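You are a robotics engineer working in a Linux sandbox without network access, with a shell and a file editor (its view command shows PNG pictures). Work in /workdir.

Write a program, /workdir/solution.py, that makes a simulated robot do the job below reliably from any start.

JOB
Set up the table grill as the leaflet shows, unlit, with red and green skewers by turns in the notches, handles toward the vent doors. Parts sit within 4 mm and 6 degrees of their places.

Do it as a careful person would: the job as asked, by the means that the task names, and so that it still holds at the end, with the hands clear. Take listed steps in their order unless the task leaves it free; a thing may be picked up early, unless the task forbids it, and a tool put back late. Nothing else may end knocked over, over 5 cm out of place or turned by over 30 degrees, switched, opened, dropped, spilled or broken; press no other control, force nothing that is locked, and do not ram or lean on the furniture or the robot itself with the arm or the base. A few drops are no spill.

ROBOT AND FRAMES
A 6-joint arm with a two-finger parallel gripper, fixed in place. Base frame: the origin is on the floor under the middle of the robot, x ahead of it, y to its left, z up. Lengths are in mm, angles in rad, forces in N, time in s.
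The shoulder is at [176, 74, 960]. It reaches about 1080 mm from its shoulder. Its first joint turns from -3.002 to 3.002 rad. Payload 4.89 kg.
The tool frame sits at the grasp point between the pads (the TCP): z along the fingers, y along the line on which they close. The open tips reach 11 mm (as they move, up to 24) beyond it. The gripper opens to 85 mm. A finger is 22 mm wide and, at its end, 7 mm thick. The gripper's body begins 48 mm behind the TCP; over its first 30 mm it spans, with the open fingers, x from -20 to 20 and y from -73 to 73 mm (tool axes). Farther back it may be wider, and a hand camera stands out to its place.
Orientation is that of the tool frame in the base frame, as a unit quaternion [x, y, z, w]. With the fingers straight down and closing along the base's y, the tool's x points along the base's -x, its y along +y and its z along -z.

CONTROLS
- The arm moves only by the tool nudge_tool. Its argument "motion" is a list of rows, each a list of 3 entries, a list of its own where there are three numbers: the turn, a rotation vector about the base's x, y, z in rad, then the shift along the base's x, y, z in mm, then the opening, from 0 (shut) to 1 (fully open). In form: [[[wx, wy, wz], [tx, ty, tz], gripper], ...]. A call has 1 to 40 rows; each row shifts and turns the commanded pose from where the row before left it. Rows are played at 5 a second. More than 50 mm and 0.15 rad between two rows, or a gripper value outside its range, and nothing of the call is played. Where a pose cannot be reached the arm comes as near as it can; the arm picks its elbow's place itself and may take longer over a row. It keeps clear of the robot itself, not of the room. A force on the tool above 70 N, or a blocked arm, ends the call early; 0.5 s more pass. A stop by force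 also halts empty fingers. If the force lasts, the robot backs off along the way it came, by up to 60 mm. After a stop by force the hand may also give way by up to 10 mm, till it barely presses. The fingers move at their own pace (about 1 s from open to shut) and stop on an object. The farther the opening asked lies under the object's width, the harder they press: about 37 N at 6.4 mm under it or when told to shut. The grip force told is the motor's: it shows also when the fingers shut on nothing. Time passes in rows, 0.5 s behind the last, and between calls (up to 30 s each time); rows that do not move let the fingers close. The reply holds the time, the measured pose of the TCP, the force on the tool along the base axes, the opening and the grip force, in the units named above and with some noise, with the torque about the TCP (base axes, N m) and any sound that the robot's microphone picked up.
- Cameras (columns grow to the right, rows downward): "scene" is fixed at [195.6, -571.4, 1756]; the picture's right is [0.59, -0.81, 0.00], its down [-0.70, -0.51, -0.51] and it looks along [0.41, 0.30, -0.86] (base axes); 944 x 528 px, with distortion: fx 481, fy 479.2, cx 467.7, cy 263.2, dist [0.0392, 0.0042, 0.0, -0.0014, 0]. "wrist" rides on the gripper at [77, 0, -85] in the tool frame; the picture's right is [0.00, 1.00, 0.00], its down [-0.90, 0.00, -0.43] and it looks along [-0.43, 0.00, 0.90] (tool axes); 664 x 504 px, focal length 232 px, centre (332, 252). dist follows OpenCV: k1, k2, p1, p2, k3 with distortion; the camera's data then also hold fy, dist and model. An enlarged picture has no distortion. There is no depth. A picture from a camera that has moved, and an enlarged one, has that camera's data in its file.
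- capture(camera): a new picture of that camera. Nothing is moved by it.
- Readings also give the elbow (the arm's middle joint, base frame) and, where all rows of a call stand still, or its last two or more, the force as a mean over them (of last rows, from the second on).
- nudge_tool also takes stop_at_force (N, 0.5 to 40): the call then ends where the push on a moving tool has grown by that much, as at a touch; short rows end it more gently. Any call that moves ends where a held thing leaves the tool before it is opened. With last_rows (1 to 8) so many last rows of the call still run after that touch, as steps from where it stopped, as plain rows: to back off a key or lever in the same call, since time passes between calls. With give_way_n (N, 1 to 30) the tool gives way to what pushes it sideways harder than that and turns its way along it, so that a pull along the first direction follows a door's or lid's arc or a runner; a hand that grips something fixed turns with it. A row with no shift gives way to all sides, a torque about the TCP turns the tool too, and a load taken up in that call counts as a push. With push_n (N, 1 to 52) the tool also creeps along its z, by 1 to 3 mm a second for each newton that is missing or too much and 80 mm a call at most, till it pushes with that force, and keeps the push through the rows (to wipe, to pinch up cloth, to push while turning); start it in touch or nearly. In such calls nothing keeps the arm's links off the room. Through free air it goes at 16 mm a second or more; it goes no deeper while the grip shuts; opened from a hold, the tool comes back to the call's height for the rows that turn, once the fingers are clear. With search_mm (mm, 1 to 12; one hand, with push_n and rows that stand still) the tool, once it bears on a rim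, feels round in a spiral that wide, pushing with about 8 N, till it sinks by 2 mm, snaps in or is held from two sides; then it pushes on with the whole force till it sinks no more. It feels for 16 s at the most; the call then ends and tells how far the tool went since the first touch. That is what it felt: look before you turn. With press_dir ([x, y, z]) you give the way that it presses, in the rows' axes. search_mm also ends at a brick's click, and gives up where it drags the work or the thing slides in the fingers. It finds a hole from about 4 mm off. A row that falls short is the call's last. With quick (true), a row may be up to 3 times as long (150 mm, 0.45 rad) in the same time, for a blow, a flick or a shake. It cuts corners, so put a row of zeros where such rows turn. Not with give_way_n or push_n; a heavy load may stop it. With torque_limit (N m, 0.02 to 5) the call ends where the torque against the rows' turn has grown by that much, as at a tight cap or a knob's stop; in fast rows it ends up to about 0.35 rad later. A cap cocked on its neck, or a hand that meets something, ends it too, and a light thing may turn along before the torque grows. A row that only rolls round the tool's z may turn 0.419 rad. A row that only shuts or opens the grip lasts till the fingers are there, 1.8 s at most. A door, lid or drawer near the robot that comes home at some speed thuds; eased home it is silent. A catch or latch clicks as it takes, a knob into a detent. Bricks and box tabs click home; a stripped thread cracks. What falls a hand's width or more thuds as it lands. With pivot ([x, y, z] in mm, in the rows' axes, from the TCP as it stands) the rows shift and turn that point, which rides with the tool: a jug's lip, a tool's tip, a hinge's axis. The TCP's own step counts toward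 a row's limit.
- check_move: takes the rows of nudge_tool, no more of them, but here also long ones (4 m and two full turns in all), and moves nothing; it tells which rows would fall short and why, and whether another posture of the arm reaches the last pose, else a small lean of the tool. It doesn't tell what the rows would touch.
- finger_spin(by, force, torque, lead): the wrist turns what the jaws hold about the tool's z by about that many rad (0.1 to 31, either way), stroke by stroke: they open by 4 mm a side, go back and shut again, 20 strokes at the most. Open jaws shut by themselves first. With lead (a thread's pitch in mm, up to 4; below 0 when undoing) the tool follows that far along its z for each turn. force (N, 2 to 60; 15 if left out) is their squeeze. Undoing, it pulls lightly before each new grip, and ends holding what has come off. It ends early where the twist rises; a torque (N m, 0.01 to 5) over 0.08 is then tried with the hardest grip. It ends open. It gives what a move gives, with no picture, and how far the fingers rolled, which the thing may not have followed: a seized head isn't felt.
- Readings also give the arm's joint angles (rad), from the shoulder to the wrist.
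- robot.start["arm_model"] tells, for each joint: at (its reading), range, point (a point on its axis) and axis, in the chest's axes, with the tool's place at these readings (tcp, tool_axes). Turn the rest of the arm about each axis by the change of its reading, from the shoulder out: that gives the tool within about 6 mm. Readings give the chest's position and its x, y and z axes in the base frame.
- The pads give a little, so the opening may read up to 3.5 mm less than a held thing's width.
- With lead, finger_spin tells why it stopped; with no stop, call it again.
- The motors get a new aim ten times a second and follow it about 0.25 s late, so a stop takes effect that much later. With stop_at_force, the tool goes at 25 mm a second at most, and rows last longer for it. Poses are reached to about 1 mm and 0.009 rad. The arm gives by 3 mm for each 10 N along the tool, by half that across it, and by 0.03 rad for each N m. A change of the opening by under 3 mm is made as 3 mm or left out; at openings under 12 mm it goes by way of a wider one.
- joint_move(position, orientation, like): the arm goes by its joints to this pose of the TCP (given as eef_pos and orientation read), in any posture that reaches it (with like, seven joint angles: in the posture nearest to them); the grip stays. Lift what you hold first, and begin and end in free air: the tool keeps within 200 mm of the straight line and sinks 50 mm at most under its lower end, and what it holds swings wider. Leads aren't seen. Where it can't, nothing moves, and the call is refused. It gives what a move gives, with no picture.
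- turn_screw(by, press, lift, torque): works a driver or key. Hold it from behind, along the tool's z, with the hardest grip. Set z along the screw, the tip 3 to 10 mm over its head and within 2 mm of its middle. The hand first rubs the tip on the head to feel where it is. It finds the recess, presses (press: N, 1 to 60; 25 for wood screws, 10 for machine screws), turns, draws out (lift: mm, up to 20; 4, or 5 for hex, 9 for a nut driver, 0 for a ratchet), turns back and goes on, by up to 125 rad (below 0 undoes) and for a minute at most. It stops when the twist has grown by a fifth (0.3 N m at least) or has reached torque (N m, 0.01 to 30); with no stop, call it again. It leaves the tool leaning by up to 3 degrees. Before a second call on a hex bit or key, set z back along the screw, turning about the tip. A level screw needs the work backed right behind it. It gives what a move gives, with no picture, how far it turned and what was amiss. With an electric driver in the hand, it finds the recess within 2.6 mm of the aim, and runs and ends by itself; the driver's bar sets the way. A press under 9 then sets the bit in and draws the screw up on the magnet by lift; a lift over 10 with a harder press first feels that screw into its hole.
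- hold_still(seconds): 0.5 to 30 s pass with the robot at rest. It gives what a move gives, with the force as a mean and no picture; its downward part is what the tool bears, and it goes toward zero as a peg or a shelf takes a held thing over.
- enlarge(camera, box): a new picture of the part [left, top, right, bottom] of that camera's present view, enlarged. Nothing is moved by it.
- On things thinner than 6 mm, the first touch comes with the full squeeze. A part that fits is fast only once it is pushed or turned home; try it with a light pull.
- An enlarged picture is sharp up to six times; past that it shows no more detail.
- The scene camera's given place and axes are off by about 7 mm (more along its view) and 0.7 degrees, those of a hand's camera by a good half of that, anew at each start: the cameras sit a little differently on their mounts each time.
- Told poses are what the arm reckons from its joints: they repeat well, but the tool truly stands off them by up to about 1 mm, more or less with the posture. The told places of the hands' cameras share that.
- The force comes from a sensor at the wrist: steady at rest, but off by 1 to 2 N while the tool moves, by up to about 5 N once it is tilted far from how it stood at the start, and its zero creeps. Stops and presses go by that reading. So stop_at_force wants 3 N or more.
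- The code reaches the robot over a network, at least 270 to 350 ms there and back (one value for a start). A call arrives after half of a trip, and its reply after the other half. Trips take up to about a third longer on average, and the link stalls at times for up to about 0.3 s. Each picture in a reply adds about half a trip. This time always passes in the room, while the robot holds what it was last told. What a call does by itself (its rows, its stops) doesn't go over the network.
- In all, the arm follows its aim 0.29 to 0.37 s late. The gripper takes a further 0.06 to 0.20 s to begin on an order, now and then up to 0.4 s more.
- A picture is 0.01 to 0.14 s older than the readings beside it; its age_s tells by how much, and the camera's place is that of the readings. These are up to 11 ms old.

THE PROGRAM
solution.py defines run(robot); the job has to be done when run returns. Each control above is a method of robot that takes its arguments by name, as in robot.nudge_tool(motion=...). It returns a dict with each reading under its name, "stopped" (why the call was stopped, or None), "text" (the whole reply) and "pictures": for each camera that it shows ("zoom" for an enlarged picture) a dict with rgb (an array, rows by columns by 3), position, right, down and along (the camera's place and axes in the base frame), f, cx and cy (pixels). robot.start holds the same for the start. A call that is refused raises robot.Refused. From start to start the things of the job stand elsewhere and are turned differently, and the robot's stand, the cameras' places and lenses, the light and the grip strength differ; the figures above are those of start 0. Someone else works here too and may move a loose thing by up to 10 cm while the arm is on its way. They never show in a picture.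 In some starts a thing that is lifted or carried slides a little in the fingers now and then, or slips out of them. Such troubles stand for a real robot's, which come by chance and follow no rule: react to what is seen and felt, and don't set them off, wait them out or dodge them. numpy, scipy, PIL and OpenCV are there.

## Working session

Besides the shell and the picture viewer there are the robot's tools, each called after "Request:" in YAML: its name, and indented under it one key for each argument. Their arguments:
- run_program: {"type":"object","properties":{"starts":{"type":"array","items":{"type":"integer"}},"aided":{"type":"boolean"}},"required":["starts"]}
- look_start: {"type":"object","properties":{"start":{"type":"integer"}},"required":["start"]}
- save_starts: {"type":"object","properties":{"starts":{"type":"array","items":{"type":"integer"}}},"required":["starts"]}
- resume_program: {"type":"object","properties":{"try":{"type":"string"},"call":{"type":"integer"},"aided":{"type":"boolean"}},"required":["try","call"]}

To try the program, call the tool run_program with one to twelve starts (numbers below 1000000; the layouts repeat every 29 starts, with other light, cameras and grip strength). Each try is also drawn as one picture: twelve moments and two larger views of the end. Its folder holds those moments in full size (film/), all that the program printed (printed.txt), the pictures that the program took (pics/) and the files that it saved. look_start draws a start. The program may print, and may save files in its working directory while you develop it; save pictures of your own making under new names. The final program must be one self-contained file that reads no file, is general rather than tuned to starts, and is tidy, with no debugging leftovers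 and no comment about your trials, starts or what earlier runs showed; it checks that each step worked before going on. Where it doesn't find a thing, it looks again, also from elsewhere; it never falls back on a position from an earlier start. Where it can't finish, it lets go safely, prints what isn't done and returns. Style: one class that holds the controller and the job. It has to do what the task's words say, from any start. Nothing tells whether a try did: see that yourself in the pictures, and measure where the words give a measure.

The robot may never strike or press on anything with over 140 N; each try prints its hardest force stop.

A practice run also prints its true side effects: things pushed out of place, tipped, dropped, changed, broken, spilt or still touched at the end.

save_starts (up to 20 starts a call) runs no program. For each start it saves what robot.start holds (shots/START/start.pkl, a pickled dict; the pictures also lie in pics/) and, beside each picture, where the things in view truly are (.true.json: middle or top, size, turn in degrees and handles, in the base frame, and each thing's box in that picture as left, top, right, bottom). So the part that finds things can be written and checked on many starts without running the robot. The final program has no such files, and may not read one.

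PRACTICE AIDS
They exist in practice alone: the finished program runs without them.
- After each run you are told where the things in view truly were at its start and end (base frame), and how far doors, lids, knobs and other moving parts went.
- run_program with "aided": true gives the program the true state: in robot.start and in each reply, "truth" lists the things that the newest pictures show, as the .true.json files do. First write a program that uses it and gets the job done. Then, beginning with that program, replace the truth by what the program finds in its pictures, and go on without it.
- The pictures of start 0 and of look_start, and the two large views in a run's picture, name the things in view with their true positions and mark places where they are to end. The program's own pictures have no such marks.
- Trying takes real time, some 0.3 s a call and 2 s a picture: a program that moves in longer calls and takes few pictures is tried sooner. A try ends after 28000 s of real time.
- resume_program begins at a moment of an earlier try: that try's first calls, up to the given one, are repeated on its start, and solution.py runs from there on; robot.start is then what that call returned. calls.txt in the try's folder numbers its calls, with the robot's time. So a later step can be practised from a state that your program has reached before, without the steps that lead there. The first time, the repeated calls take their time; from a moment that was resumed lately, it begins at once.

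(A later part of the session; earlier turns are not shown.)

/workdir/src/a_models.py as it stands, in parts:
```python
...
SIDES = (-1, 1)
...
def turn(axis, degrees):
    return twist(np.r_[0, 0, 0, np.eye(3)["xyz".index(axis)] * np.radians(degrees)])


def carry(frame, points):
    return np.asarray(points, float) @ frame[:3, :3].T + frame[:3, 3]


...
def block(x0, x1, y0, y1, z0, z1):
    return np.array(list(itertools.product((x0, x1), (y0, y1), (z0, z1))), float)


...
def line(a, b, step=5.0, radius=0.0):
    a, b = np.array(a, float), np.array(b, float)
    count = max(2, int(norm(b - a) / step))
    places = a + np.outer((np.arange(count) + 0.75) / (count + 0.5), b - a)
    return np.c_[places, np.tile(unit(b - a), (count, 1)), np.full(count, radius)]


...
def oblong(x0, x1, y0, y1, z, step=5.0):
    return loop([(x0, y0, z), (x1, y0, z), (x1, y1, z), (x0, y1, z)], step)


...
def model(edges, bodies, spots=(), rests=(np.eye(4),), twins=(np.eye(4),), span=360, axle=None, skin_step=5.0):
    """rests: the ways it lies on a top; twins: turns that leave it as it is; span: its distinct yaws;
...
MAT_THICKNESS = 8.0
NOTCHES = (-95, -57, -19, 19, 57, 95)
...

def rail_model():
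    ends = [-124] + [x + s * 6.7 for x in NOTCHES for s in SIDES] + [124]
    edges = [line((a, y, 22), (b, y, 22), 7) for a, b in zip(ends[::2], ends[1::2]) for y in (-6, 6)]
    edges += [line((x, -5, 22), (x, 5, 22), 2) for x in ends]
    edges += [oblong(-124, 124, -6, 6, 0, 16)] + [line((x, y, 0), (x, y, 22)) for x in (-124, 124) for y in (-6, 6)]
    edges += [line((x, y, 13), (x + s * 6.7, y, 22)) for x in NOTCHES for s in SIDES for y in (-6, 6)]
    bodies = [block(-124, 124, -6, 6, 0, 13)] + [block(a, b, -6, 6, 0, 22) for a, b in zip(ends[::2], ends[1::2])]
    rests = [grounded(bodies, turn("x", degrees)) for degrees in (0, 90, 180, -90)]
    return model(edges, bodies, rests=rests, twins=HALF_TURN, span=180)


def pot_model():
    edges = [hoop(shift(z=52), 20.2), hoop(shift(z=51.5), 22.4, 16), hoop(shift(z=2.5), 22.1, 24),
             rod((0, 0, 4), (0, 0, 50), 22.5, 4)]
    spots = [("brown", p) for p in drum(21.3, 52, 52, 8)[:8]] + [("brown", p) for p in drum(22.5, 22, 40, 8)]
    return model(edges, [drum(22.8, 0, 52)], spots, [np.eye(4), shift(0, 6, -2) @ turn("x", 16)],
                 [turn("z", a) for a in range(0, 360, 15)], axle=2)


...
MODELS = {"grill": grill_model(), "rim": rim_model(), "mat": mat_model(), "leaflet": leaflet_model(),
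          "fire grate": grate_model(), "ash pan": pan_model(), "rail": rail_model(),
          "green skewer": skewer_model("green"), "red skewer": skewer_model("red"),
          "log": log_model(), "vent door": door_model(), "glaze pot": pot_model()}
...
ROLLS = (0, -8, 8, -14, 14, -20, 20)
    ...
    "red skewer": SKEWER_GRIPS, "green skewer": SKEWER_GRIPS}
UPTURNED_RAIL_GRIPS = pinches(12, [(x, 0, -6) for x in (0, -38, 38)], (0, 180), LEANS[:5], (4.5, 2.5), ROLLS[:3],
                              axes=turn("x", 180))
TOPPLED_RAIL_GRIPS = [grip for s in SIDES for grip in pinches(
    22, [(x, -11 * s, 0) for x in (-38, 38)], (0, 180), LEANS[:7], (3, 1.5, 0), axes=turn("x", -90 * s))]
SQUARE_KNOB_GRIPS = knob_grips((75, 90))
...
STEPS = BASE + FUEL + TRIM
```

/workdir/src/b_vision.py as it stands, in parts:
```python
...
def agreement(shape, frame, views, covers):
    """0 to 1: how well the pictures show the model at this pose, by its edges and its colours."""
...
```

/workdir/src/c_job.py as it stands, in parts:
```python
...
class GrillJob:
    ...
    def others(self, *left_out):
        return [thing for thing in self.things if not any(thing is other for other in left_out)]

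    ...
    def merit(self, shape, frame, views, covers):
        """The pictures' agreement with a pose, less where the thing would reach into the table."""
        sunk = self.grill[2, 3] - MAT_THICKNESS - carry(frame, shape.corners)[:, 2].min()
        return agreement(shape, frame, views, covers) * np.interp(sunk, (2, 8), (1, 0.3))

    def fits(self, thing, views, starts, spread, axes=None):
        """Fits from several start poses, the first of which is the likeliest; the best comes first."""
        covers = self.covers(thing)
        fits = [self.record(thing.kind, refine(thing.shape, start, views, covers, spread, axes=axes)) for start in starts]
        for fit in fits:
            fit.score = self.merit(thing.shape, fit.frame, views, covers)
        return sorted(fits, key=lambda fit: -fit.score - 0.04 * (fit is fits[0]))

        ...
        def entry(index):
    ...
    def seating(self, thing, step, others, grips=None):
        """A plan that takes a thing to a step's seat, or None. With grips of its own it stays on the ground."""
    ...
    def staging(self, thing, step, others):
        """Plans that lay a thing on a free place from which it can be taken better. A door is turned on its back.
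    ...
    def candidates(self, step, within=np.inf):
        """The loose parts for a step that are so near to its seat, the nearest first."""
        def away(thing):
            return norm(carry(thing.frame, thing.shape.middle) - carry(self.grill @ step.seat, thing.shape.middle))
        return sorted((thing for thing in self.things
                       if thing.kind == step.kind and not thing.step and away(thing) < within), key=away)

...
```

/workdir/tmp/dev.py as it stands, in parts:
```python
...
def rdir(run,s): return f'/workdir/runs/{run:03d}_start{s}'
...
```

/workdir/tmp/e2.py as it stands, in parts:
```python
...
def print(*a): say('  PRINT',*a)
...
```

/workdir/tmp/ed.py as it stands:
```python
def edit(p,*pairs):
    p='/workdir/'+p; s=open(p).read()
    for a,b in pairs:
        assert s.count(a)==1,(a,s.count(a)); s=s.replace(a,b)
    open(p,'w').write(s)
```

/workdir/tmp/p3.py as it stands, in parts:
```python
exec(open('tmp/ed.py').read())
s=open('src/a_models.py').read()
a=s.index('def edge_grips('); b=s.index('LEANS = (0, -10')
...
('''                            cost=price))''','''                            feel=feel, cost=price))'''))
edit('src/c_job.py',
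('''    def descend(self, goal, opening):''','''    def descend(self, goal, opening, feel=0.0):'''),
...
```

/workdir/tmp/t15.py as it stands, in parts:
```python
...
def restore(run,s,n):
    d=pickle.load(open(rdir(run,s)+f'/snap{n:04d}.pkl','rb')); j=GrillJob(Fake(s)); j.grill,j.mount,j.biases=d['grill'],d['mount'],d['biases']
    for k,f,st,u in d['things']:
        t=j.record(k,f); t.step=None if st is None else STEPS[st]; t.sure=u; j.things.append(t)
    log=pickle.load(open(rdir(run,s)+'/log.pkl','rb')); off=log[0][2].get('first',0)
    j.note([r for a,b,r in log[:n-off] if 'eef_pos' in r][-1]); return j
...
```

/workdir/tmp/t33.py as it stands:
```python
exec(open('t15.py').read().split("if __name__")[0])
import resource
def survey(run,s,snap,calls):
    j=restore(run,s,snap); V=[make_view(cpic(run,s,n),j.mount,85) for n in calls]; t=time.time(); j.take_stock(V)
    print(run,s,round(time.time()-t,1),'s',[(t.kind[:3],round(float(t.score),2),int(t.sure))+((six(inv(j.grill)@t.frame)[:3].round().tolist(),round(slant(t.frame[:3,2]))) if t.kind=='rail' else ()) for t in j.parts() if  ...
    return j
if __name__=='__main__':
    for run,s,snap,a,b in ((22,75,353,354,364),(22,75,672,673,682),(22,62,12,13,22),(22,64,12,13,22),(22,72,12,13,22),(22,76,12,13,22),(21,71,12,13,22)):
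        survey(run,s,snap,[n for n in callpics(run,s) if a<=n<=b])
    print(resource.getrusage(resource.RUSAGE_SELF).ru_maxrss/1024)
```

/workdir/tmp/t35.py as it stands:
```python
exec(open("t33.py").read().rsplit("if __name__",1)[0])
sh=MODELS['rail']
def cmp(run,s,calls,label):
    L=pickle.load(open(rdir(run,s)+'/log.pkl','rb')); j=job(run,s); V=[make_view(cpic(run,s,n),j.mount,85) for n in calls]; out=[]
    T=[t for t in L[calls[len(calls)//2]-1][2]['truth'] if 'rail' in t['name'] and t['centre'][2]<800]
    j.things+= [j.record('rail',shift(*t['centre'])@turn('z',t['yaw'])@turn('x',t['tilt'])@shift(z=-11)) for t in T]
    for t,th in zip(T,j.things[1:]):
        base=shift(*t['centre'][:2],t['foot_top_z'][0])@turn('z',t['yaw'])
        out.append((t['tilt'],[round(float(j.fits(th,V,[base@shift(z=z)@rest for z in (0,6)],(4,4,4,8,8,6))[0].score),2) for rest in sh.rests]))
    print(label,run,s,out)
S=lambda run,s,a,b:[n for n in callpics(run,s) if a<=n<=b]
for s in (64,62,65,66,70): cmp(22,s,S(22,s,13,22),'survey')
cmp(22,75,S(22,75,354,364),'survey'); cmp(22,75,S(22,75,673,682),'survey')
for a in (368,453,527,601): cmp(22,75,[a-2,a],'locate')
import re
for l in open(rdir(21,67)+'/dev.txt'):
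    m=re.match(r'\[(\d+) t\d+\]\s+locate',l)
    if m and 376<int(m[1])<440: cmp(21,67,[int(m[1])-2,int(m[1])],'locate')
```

```bash
cd /workdir/tmp && python3 - <<'E'
s=open('t35.py').read()
s=s.replace("for rest in sh.rests]))","for rest in sh.rests[::2]],round(float(agreement(N,j.fits(th,V,[base],(4,4,4,8,8,6))[0].frame,V,[])),2)))")
s=s.replace("def cmp","N=Record(edges=sh.edges[(abs(sh.edges[:,4])>.99)&(sh.edges[:,2]>21)&(abs(sh.edges[:,0])<120)],solid=sh.solid,spots=[])\ndef cmp")
s+="for a in (370,455): cmp(22,75,[a],'hover')\ncmp(22,64,[268],'hover');cmp(22,64,[292],'hover')\n"
open('t35.py','w').write(s)
E
OMP_NUM_THREADS=1 python3 t35.py
```

```text
survey 22 64 [(0, [0.52, 0.46], 0.32), (0, [0.55, 0.48], 0.37)]
survey 22 62 [(0, [0.77, 0.58], 0.63), (0, [0.77, 0.55], 0.66)]
survey 22 65 [(0, [0.82, 0.77], 0.67), (0, [0.84, 0.78], 0.71)]
survey 22 66 [(0, [0.76, 0.61], 0.64), (0, [0.74, 0.51], 0.66)]
survey 22 70 [(0, [0.8, 0.68], 0.66), (0, [0.75, 0.58], 0.64)]
survey 22 75 [(180, [0.49, 0.67], 0.0)]
survey 22 75 [(90, [0.2, 0.43], 0.05)]
locate 22 75 [(180, [0.5, 0.58], 0.0)]
locate 22 75 [(180, [0.53, 0.72], 0.0)]
locate 22 75 [(180, [0.46, 0.71], 0.0)]
locate 22 75 [(180, [0.5, 0.55], 0.0)]
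hover 22 75 [(180, [0.49, 0.64], 0.0)]
hover 22 75 [(180, [0.47, 0.52], 0.0)]
hover 22 64 [(0, [0.59, 0.74], 0.25), (0, [0.74, 0.76], 0.51)]
hover 22 64 [(0, [0.85, 0.77], 0.8)]
```

```bash
cd /workdir && python3 - <<'E'
exec(open('tmp/ed.py').read())
edit('src/a_models.py',
('''def rail_model():
    ends = [-124] + [x + s * 6.7 for x in NOTCHES for s in SIDES] + [124]
    edges = [line((a, y, 22), (b, y, 22), 7) for a, b in zip(ends[::2], ends[1::2]) for y in (-6, 6)]
    edges += [line((x, -5, 22), (x, 5, 22), 2) for x in ends]
''','''def rail_model():
    ends = [-124] + [x + s * 6.7 for x in NOTCHES for s in SIDES] + [124]
    edges = [oblong(a, b, -6, 6, 22, 4) for a, b in zip(ends[::2], ends[1::2])]
'''),
('''def pot_model''','''def notch_model():
    """What tells a rail's top from its underside."""
    edges = [line((x + s * 6.7, -5, 22), (x + s * 6.7, 5, 22), 2) for x in NOTCHES for s in SIDES]
    return model(edges, [block(-124, 124, -6, 6, 0, 22)], skin_step=200)


def pot_model'''),
('''"rail": rail_model(),
''','''"rail": rail_model(), "notches": notch_model(),
'''))
edit('src/c_job.py',
('''        """The pictures' agreement with a pose, less where the thing would reach into the table."""
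        sunk = self.grill[2, 3] - MAT_THICKNESS - carry(frame, shape.corners)[:, 2].min()
        return agreement(shape, frame, views, covers) * np.interp(sunk, (2, 8), (1, 0.3))
''','''        """The pictures' agreement with a pose, less where the thing would reach into the table.
        A rail is taken for upturned only if no notches show on its top."""
        sunk = self.grill[2, 3] - MAT_THICKNESS - carry(frame, shape.corners)[:, 2].min()
        score = agreement(shape, frame, views, covers) * np.interp(sunk, (2, 8), (1, 0.3))
        if shape is not MODELS["rail"] or abs(frame[2, 2]) < 0.7:
            return score
        if frame[2, 2] < 0:
            return 0.78 * score
        return score * np.interp(agreement(MODELS["notches"], frame, views, covers), (0, 0.15), (0.55, 1))
'''))
E
cd tmp; OMP_NUM_THREADS=1 python3 t35.py | cut -c1-90; OMP_NUM_THREADS=1 python3 t33.py
cat > t36.py <<'E'
exec(open("t26.py").read().rsplit("if __name__",1)[0])
import os
sh=MODELS['rail']
for run,s in ((22,58),(22,62),(22,64),(22,65),(22,66),(22,68),(22,72),(22,76),(21,67),(21,71),(21,59),(21,61)):
    snaps=[int(f[-8:-4]) for f in sorted(glob.glob(rdir(run,s)+'/snap*'))]; out=[]
    for k in (8,9):
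        j=next(j for j in (restore(run,s,n) for n in snaps) if sum(bool(t.step) for t in j.things)==k)
        th=j.candidates(STEPS[k])[0]; F=th.frame; oth=j.others(th)
        for rest in (1,2,3):
            th.frame=F@sh.rests[rest]; t=time.time(); p=j.seating(th,STEPS[k],oth); assert not p
            p=j.staging(th,STEPS[k],oth)[0]; r=p and f'{p.cost:.1f}/{min(p.entry.room,p.exit.room):.1f}'
            if p and rest==2:
                th.frame=p.goal.landed; q=j.staging(th,STEPS[k],oth)[0]; r+='>'+(f'{q.cost:.1f}' if q else 'NONE')
            out.append(f'{r}({time.time()-t:.0f}s)')
    print(s,*out)
E
OMP_NUM_THREADS=1 python3 t36.py
```

```text
survey 22 64 [(0, [0.57, 0.37], 0.29), (0, [0.59, 0.45], 0.35)]
survey 22 62 [(0, [0.8, 0.44], 0.52), (0, [0.81, 0.47], 0.59)]
survey 22 65 [(0, [0.85, 0.61], 0.61), (0, [0.86, 0.62], 0.63)]
survey 22 66 [(0, [0.79, 0.5], 0.56), (0, [0.77, 0.38], 0.61)]
survey 22 70 [(0, [0.83, 0.56], 0.58), (0, [0.79, 0.45], 0.55)]
survey 22 75 [(180, [0.34, 0.5], 0.0)]
survey 22 75 [(90, [0.14, 0.38], 0.03)]
locate 22 75 [(180, [0.35, 0.45], 0.0)]
locate 22 75 [(180, [0.36, 0.55], 0.0)]
locate 22 75 [(180, [0.34, 0.56], 0.0)]
locate 22 75 [(180, [0.35, 0.55], 0.0)]
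hover 22 75 [(180, [0.27, 0.5], 0.0)]
hover 22 75 [(180, [0.24, 0.45], 0.0)]
hover 22 64 [(0, [0.7, 0.6], 0.21), (0, [0.79, 0.61], 0.47)]
hover 22 64 [(0, [0.85, 0.63], 0.73)]
22 75 9.2 s [('rai', 0.6, 0, [0.0, -200.0, 14.0], 174)] 17
22 75 8.9 s [('rai', 0.74, 0, [-17.0, -211.0, -1.0], 95)] 17
22 62 12.8 s [('rai', 0.86, 1, [-24.0, -126.0, -0.0], 0), ('rai', 0.86, 1, [-0.0, -168.0, -0.0], 0), ('fir', 0.82, 1)] 17
22 64 12.3 s [('fir', 0.86, 1), ('rai', 0.67, 1, [-0.0, -128.0, -0.0], 0), ('rai', 0.65, 1, [38.0, -184.0, -0.0], 0)] 17
22 72 11.7 s [('rai', 0.88, 1, [-0.0, -168.0, -0.0], 0), ('fir', 0.85, 1), ('rai', 0.84, 1, [38.0, -126.0, -0.0], 0)] 17
22 76 12.7 s [('fir', 0.88, 1), ('rai', 0.88, 1, [0.0, -169.0, -0.0], 0), ('rai', 0.87, 1, [0.0, -128.0, -0.0], 0)] 17
21 71 12.4 s [('fir', 0.87, 1), ('rai', 0.83, 1, [-0.0, -169.0, -0.0], 0), ('rai', 0.82, 1, [-0.0, -127.0, -0.0], 0)] 16
354.94140625
58 None(0s) None(1s) None(0s) 3.0/4.0(1s) 2.9/2.6>2.7(1s) 3.0/4.0(0s)
62 None(0s) None(1s) None(0s) 3.3/4.0(1s) 2.8/2.5>3.2(1s) 2.9/4.0(0s)
64 None(0s) None(1s) None(0s) 3.0/4.0(0s) 2.8/3.0>2.7(1s) 3.0/4.0(0s)
65 None(0s) None(1s) None(0s) 3.1/4.0(1s) 2.9/3.0>2.8(2s) 3.1/4.0(1s)
66 None(0s) None(1s) None(0s) 3.1/4.0(1s) 2.9/3.0>3.2(1s) 3.1/4.0(0s)
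68 None(0s) None(1s) None(0s) 3.9/4.0(1s) 3.2/3.0>3.0(2s) 3.2/4.0(1s)
72 None(0s) 4.9/2.9>3.0(2s) None(0s) 3.3/4.0(1s) 2.8/3.0>3.0(1s) 3.1/4.0(1s)
76 None(0s) None(1s) None(0s) 3.1/4.0(0s) 2.9/3.0>2.8(1s) 3.1/4.0(0s)
67 None(0s) None(1s) None(0s) 3.1/4.0(0s) 2.9/3.0>2.7(1s) 3.0/4.0(0s)
71 None(0s) None(1s) None(0s) 3.3/4.0(1s) 2.9/2.5>3.0(1s) 3.1/4.0(1s)
59 None(0s) None(1s) None(0s) 3.1/4.0(0s) 2.9/3.0>2.8(2s) 3.1/4.0(1s)
61 None(0s) None(1s) None(0s) 3.3/4.0(1s) 2.9/3.0>2.9(2s) 3.1/4.0(1s)
```

```bash
cd /workdir && python3 - <<'E'
exec(open('tmp/ed.py').read())
edit('src/a_models.py',
('''(4.5, 2.5), ROLLS[:3],
''','''(4.5, 2.5), ROLLS,
'''),
('''LEANS[:7], (3, 1.5, 0), axes=turn("x", -90 * s))]''','''LEANS[:5], (2.5, 1, -0.5), ROLLS, axes=turn("x", -90 * s))]'''))
E
cd tmp; sed -i 's/{p.cost:.1f}\/{min/{p.cost:.1f}r{apart(p.grip.taken,p.grip.held)[1]:.0f}\/{min/; s/for k in (8,9):/for k in (8,):/; s/th.frame=F@sh.rests\[rest\];/th.frame=F@sh.rests[rest]; oth=[o for o in oth if o.kind!="rail"];/' t36.py; OMP_NUM_THREADS=1 python3 t36.py | head -6; sed -n 70,100p e2.py
```

```text
58 None(2s) 4.3r14/3.0>2.6(2s) None(1s)
62 6.4r14/2.2(2s) 4.4r14/3.0>3.1(2s) 6.7r14/2.2(2s)
64 None(1s) 4.3r14/3.0>2.7(2s) None(1s)
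65 None(1s) 4.3r14/3.0>2.7(3s) None(1s)
66 None(1s) 4.4r14/3.0>3.1(2s) None(1s)
68 None(1s) 5.0r14/3.0>2.9(3s) None(1s)
        if st.kind=='log': want[1]=np.sign(want[1])*20
        ts=[(carry(inv(G),t['centre'])-want,t) for t in T if NAMES.get(t['name'],t['name'])==st.kind]
        ts=[p for p in ts if norm(p[0])<18]
        if not ts: out.append(st.kind[:3]+' ?'); continue
        d,t=min(ts,key=lambda p:norm(p[0])); yaw=(t['yaw']-g['yaw']+90)%180-90
        R.append((st.kind,want,d,yaw,t['tilt'])); pickle.dump(R,open('verdict.pkl','wb'))
        out.append(f"{st.kind[:3]} {norm(d):.1f}"+(f"{d.round(1).tolist()}" if norm(d)>2.2 else '')+(f" y{yaw:.0f}" if abs(yaw)>1.5 and st.kind not in('log','glaze pot') else '')+(f" t{t['tilt']}" if t['tilt']%90>3 else ''))
    say('VERDICT',' | '.join(out))
def print(*a): say('  PRINT',*a)
def run(robot):
    robot=Spy(robot); j=Dev(robot)
    try: j.work()
    except Exception: traceback.print_exc()
    try: verdict(robot,j)
    except Exception: say(traceback.format_exc())
    robot.save()
```

```bash
cd /workdir && ls && wc -l src/*.py && cat build.sh && cat tmp/e2.py && cat src/dev_base.py
```

```text
__pycache__
build.sh
pics
runs
shots
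solution.py
src
src_old1
src_r018
src_r022
start0
tmp
  522 src/a_models.py
  321 src/b_vision.py
  765 src/c_job.py
   24 src/dev_base.py
 1632 total
#!/bin/bash
# build.sh [dev tail]: joins the sources into solution.py
cd /workdir; cat src/a_models.py src/b_vision.py src/c_job.py > solution.py
if [ -n "$1" ]; then cat src/dev_base.py "$1" >> solution.py; fi
python3 -m py_compile solution.py && wc -l solution.py
SKEW={}
class Dev(GrillJob):
    def G(s,T): return six(inv(s.grill)@T)
    def tag(s): return f"[{s.robot.n} t{s.robot.last.get('clock',0):.0f}]"
    def find_grill(s):
        super().find_grill(); pickle.dump((s.grill,s.mount),open('cal.pkl','wb'))
    def snap(s):
        pickle.dump(dict(n=s.robot.n,grill=s.grill,mount=s.mount,biases=s.biases,opening=s.opening,things=[(t.kind,t.frame,next((i for i,q in enumerate(STEPS) if q is t.step),None),t.sure) for t in s.things]),open(f'snap{s.robot.n:04d}.pkl','wb'))
    def install(s,step):
        s.snap(); say(s.tag(),'INSTALL',step.kind,six(step.seat)[:2])
        try: return super().install(step)
        except RuntimeError as e: say(s.tag(),'   SETBACK',e); raise
    def take_stock(s,views):
        super().take_stock(views); say(s.tag(),' stock',' '.join(f"{t.kind[:5]}:{t.score:.2f}" for t in s.parts() if not t.step))
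    def search(s,kind,h):
        n=len(s.things); super().search(kind,h); say(s.tag(),' search_grill',[(s.G(t.frame),round(t.score,2)) for t in s.things[n:]])
    def locate(s,thing):
        try: return super().locate(thing)
        finally: say(s.tag(),' locate',s.G(thing.frame),round(thing.score,2))
    def shove(s,thing,stroke):
        say(s.tag(),' SHOVE',thing.kind,round(stroke.cost,1),s.G(thing.frame),s.G(stroke.landed),'lean',round(slant(-stroke.path[0][:3,2]))); super().shove(thing,stroke)
    def slide(s,thing,p):
        say(s.tag(),f" slide c{p.cost:.1f} in {p.entry.room:.1f}@{p.entry.opening:.0f} out {p.exit.room:.1f}@{p.exit.opening:.0f}",s.G(thing.frame)); super().slide(thing,p)
    def insert(s,step,p):
        k=next(i for i,q in enumerate(STEPS) if q is step)
        if k in SKEW: p.goal.frame=s.grill@shift(*SKEW.pop(k))@inv(s.grill)@p.goal.frame; say('   SKEWED',k)
        super().insert(step,p)
    def confirm(s,thing):
        f=thing.frame
        try: super().confirm(thing)
        finally: say(s.tag(),' approach',round(s.lastscore,2),six(inv(f)@thing.frame))
    def pick(s,thing,p):
        a=thing.frame@p.grip.taken; b=p.goal.frame@p.grip.held; f=thing.frame
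        say(s.tag(),f" plan c{p.cost:.1f} w{p.grip.width} lean {slant(-a[:3,2]):.0f}/{slant(-b[:3,2]):.0f} roll {posture(a,s.shoulder).roll:.1f}/{posture(b,s.shoulder).roll:.1f} in {p.entry.room:.1f} out {p.exit.room:.1f}@{p.exit.opening:.0f} lift {p.lift} at",s.G(f)[:3])
        super().pick(thing,p); say(s.tag(),' picked width',s.width,'cmd',round(s.opening,1),'N',s.squeeze)
    lastscore=0
    def fits(s,thing,views,starts,spread,axes=None):
        r=super().fits(thing,views,starts,spread,axes); s.lastscore=r[0].score; return r
    def sight_grill(s,views,covers):
        r=super().sight_grill(views,covers); s.gscore=agreement(MODELS['grill'],r,views,covers); return r
    def regard(s,*a):
        h=s.held.frame; r=super().regard(*a); pads=shift(z=tip_reach(s.held.grip.width)-6)
        if not s.held.grip.gentle: say(s.tag(),' regard',round(s.lastscore,2),'slide',six(inv(pads)@s.held.frame@inv(h)@pads))
        return r
    def aim(s,seat):
        r=super().aim(seat); say(s.tag(),' grill',round(s.gscore,2),s.G(r)[[0,1,2,5]]); return r
    def lower(s,*legs,**k):
        a=s.tool; r=super().lower(*legs,**k)
        if r or s.held: say(s.tag(),' lower',r,round(sum(l[0] for l in legs),1),'went',(s.grill[:3,:3].T@(s.tool[:3,3]-a[:3,3])).round(1),'F',s.robot.last['contact_force'],*(['thing',s.G(s.tool@s.held.frame)] if s.held else []))
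        return r
    def seated(s,thing,step,views,*a):
        r=super().seated(thing,step,views,*a); seat=s.grill@step.seat
        say(s.tag(),' seated',thing.kind,len(views),r,round(thing.score,2),six(inv(seat)@nearest_twin(thing.shape,thing.frame,seat))); return r
    def release(s,o,**k):
        super().release(o,**k); s.released=len(s.robot.log)
    def review(s,*a):
        s.snap(); return super().review(*a)
NAMES={'charcoal log':'log','notched rail':'rail','tuna skewer':'red skewer','leek skewer':'green skewer'}
def verdict(spy,j):
    if not spy.truth: return
    n0=getattr(j,'released',0); spy.capture(camera='scene'); T=[]
    for name,kw,r in spy.log[n0:][::-1]:
        for t in r.get('truth') or []:
            if not any(t['name']==u['name'] and norm(np.array(t['centre'])-u['centre'])<8 for u in T): T.append(t)
    g=[t for t in T if t['name']=='table grill'][0]; out=[]
    d=np.array(g['centre'])-carry(j.grill,(0,25,55)); say('grill error',-d.round(1))
    G=shift(*(d-np.clip(d,-.3,.3)*(1,1,0)))@j.grill; R=[]
    for st in STEPS:
        want=carry(st.seat,MODELS[st.kind].middle)*1
        if st.kind=='log': want[1]=np.sign(want[1])*20
        ts=[(carry(inv(G),t['centre'])-want,t) for t in T if NAMES.get(t['name'],t['name'])==st.kind]
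        ts=[p for p in ts if norm(p[0])<18]
        if not ts: out.append(st.kind[:3]+' ?'); continue
        d,t=min(ts,key=lambda p:norm(p[0])); yaw=(t['yaw']-g['yaw']+90)%180-90
        R.append((st.kind,want,d,yaw,t['tilt'])); pickle.dump(R,open('verdict.pkl','wb'))
        out.append(f"{st.kind[:3]} {norm(d):.1f}"+(f"{d.round(1).tolist()}" if norm(d)>2.2 else '')+(f" y{yaw:.0f}" if abs(yaw)>1.5 and st.kind not in('log','glaze pot') else '')+(f" t{t['tilt']}" if t['tilt']%90>3 else ''))
    say('VERDICT',' | '.join(out))
def print(*a): say('  PRINT',*a)
def run(robot):
    robot=Spy(robot); j=Dev(robot)
    try: j.work()
    except Exception: traceback.print_exc()
    try: verdict(robot,j)
    except Exception: say(traceback.format_exc())
    robot.save()


# ======== DEV
import pickle, time, json, traceback
np.set_printoptions(suppress=True,precision=2,linewidth=200)
def six(T): return np.r_[T[:3,3],np.degrees(spin(np.eye(4),T))].round(2)
class Spy:
    def __init__(s,robot):
        s.robot=robot; s.start=robot.start; s.Refused=robot.Refused; s.n=0; s.truth=robot.start.get('truth'); s.last=robot.start; s.log=[]
    def __getattr__(s,name):
        f=getattr(s.robot,name)
        def call(**kw):
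            r=f(**kw); s.n+=1
            if r.get('truth'): s.truth=r['truth']
            if 'eef_pos' in r: s.last=r
            s.log.append((name,kw,{k:v for k,v in r.items() if k!='pictures'}))
            if r.get("stopped") and "as was asked" not in r["stopped"]: say('    [%d] stopped:'%s.n,r['stopped'][:110],r.get('contact_force'),r.get('ft_torque'))
            for l in r['text'].split('\n'):
                if 'sound' in l.lower() or 'heard' in l.lower(): say('    [%d]'%s.n,l)
            return r
        return call
    def save(s): pickle.dump(s.log,open('log.pkl','wb'))
LOG=open('dev.txt','w')
def say(*a): LOG.write(' '.join(map(str,a))+chr(10)); LOG.flush()
```

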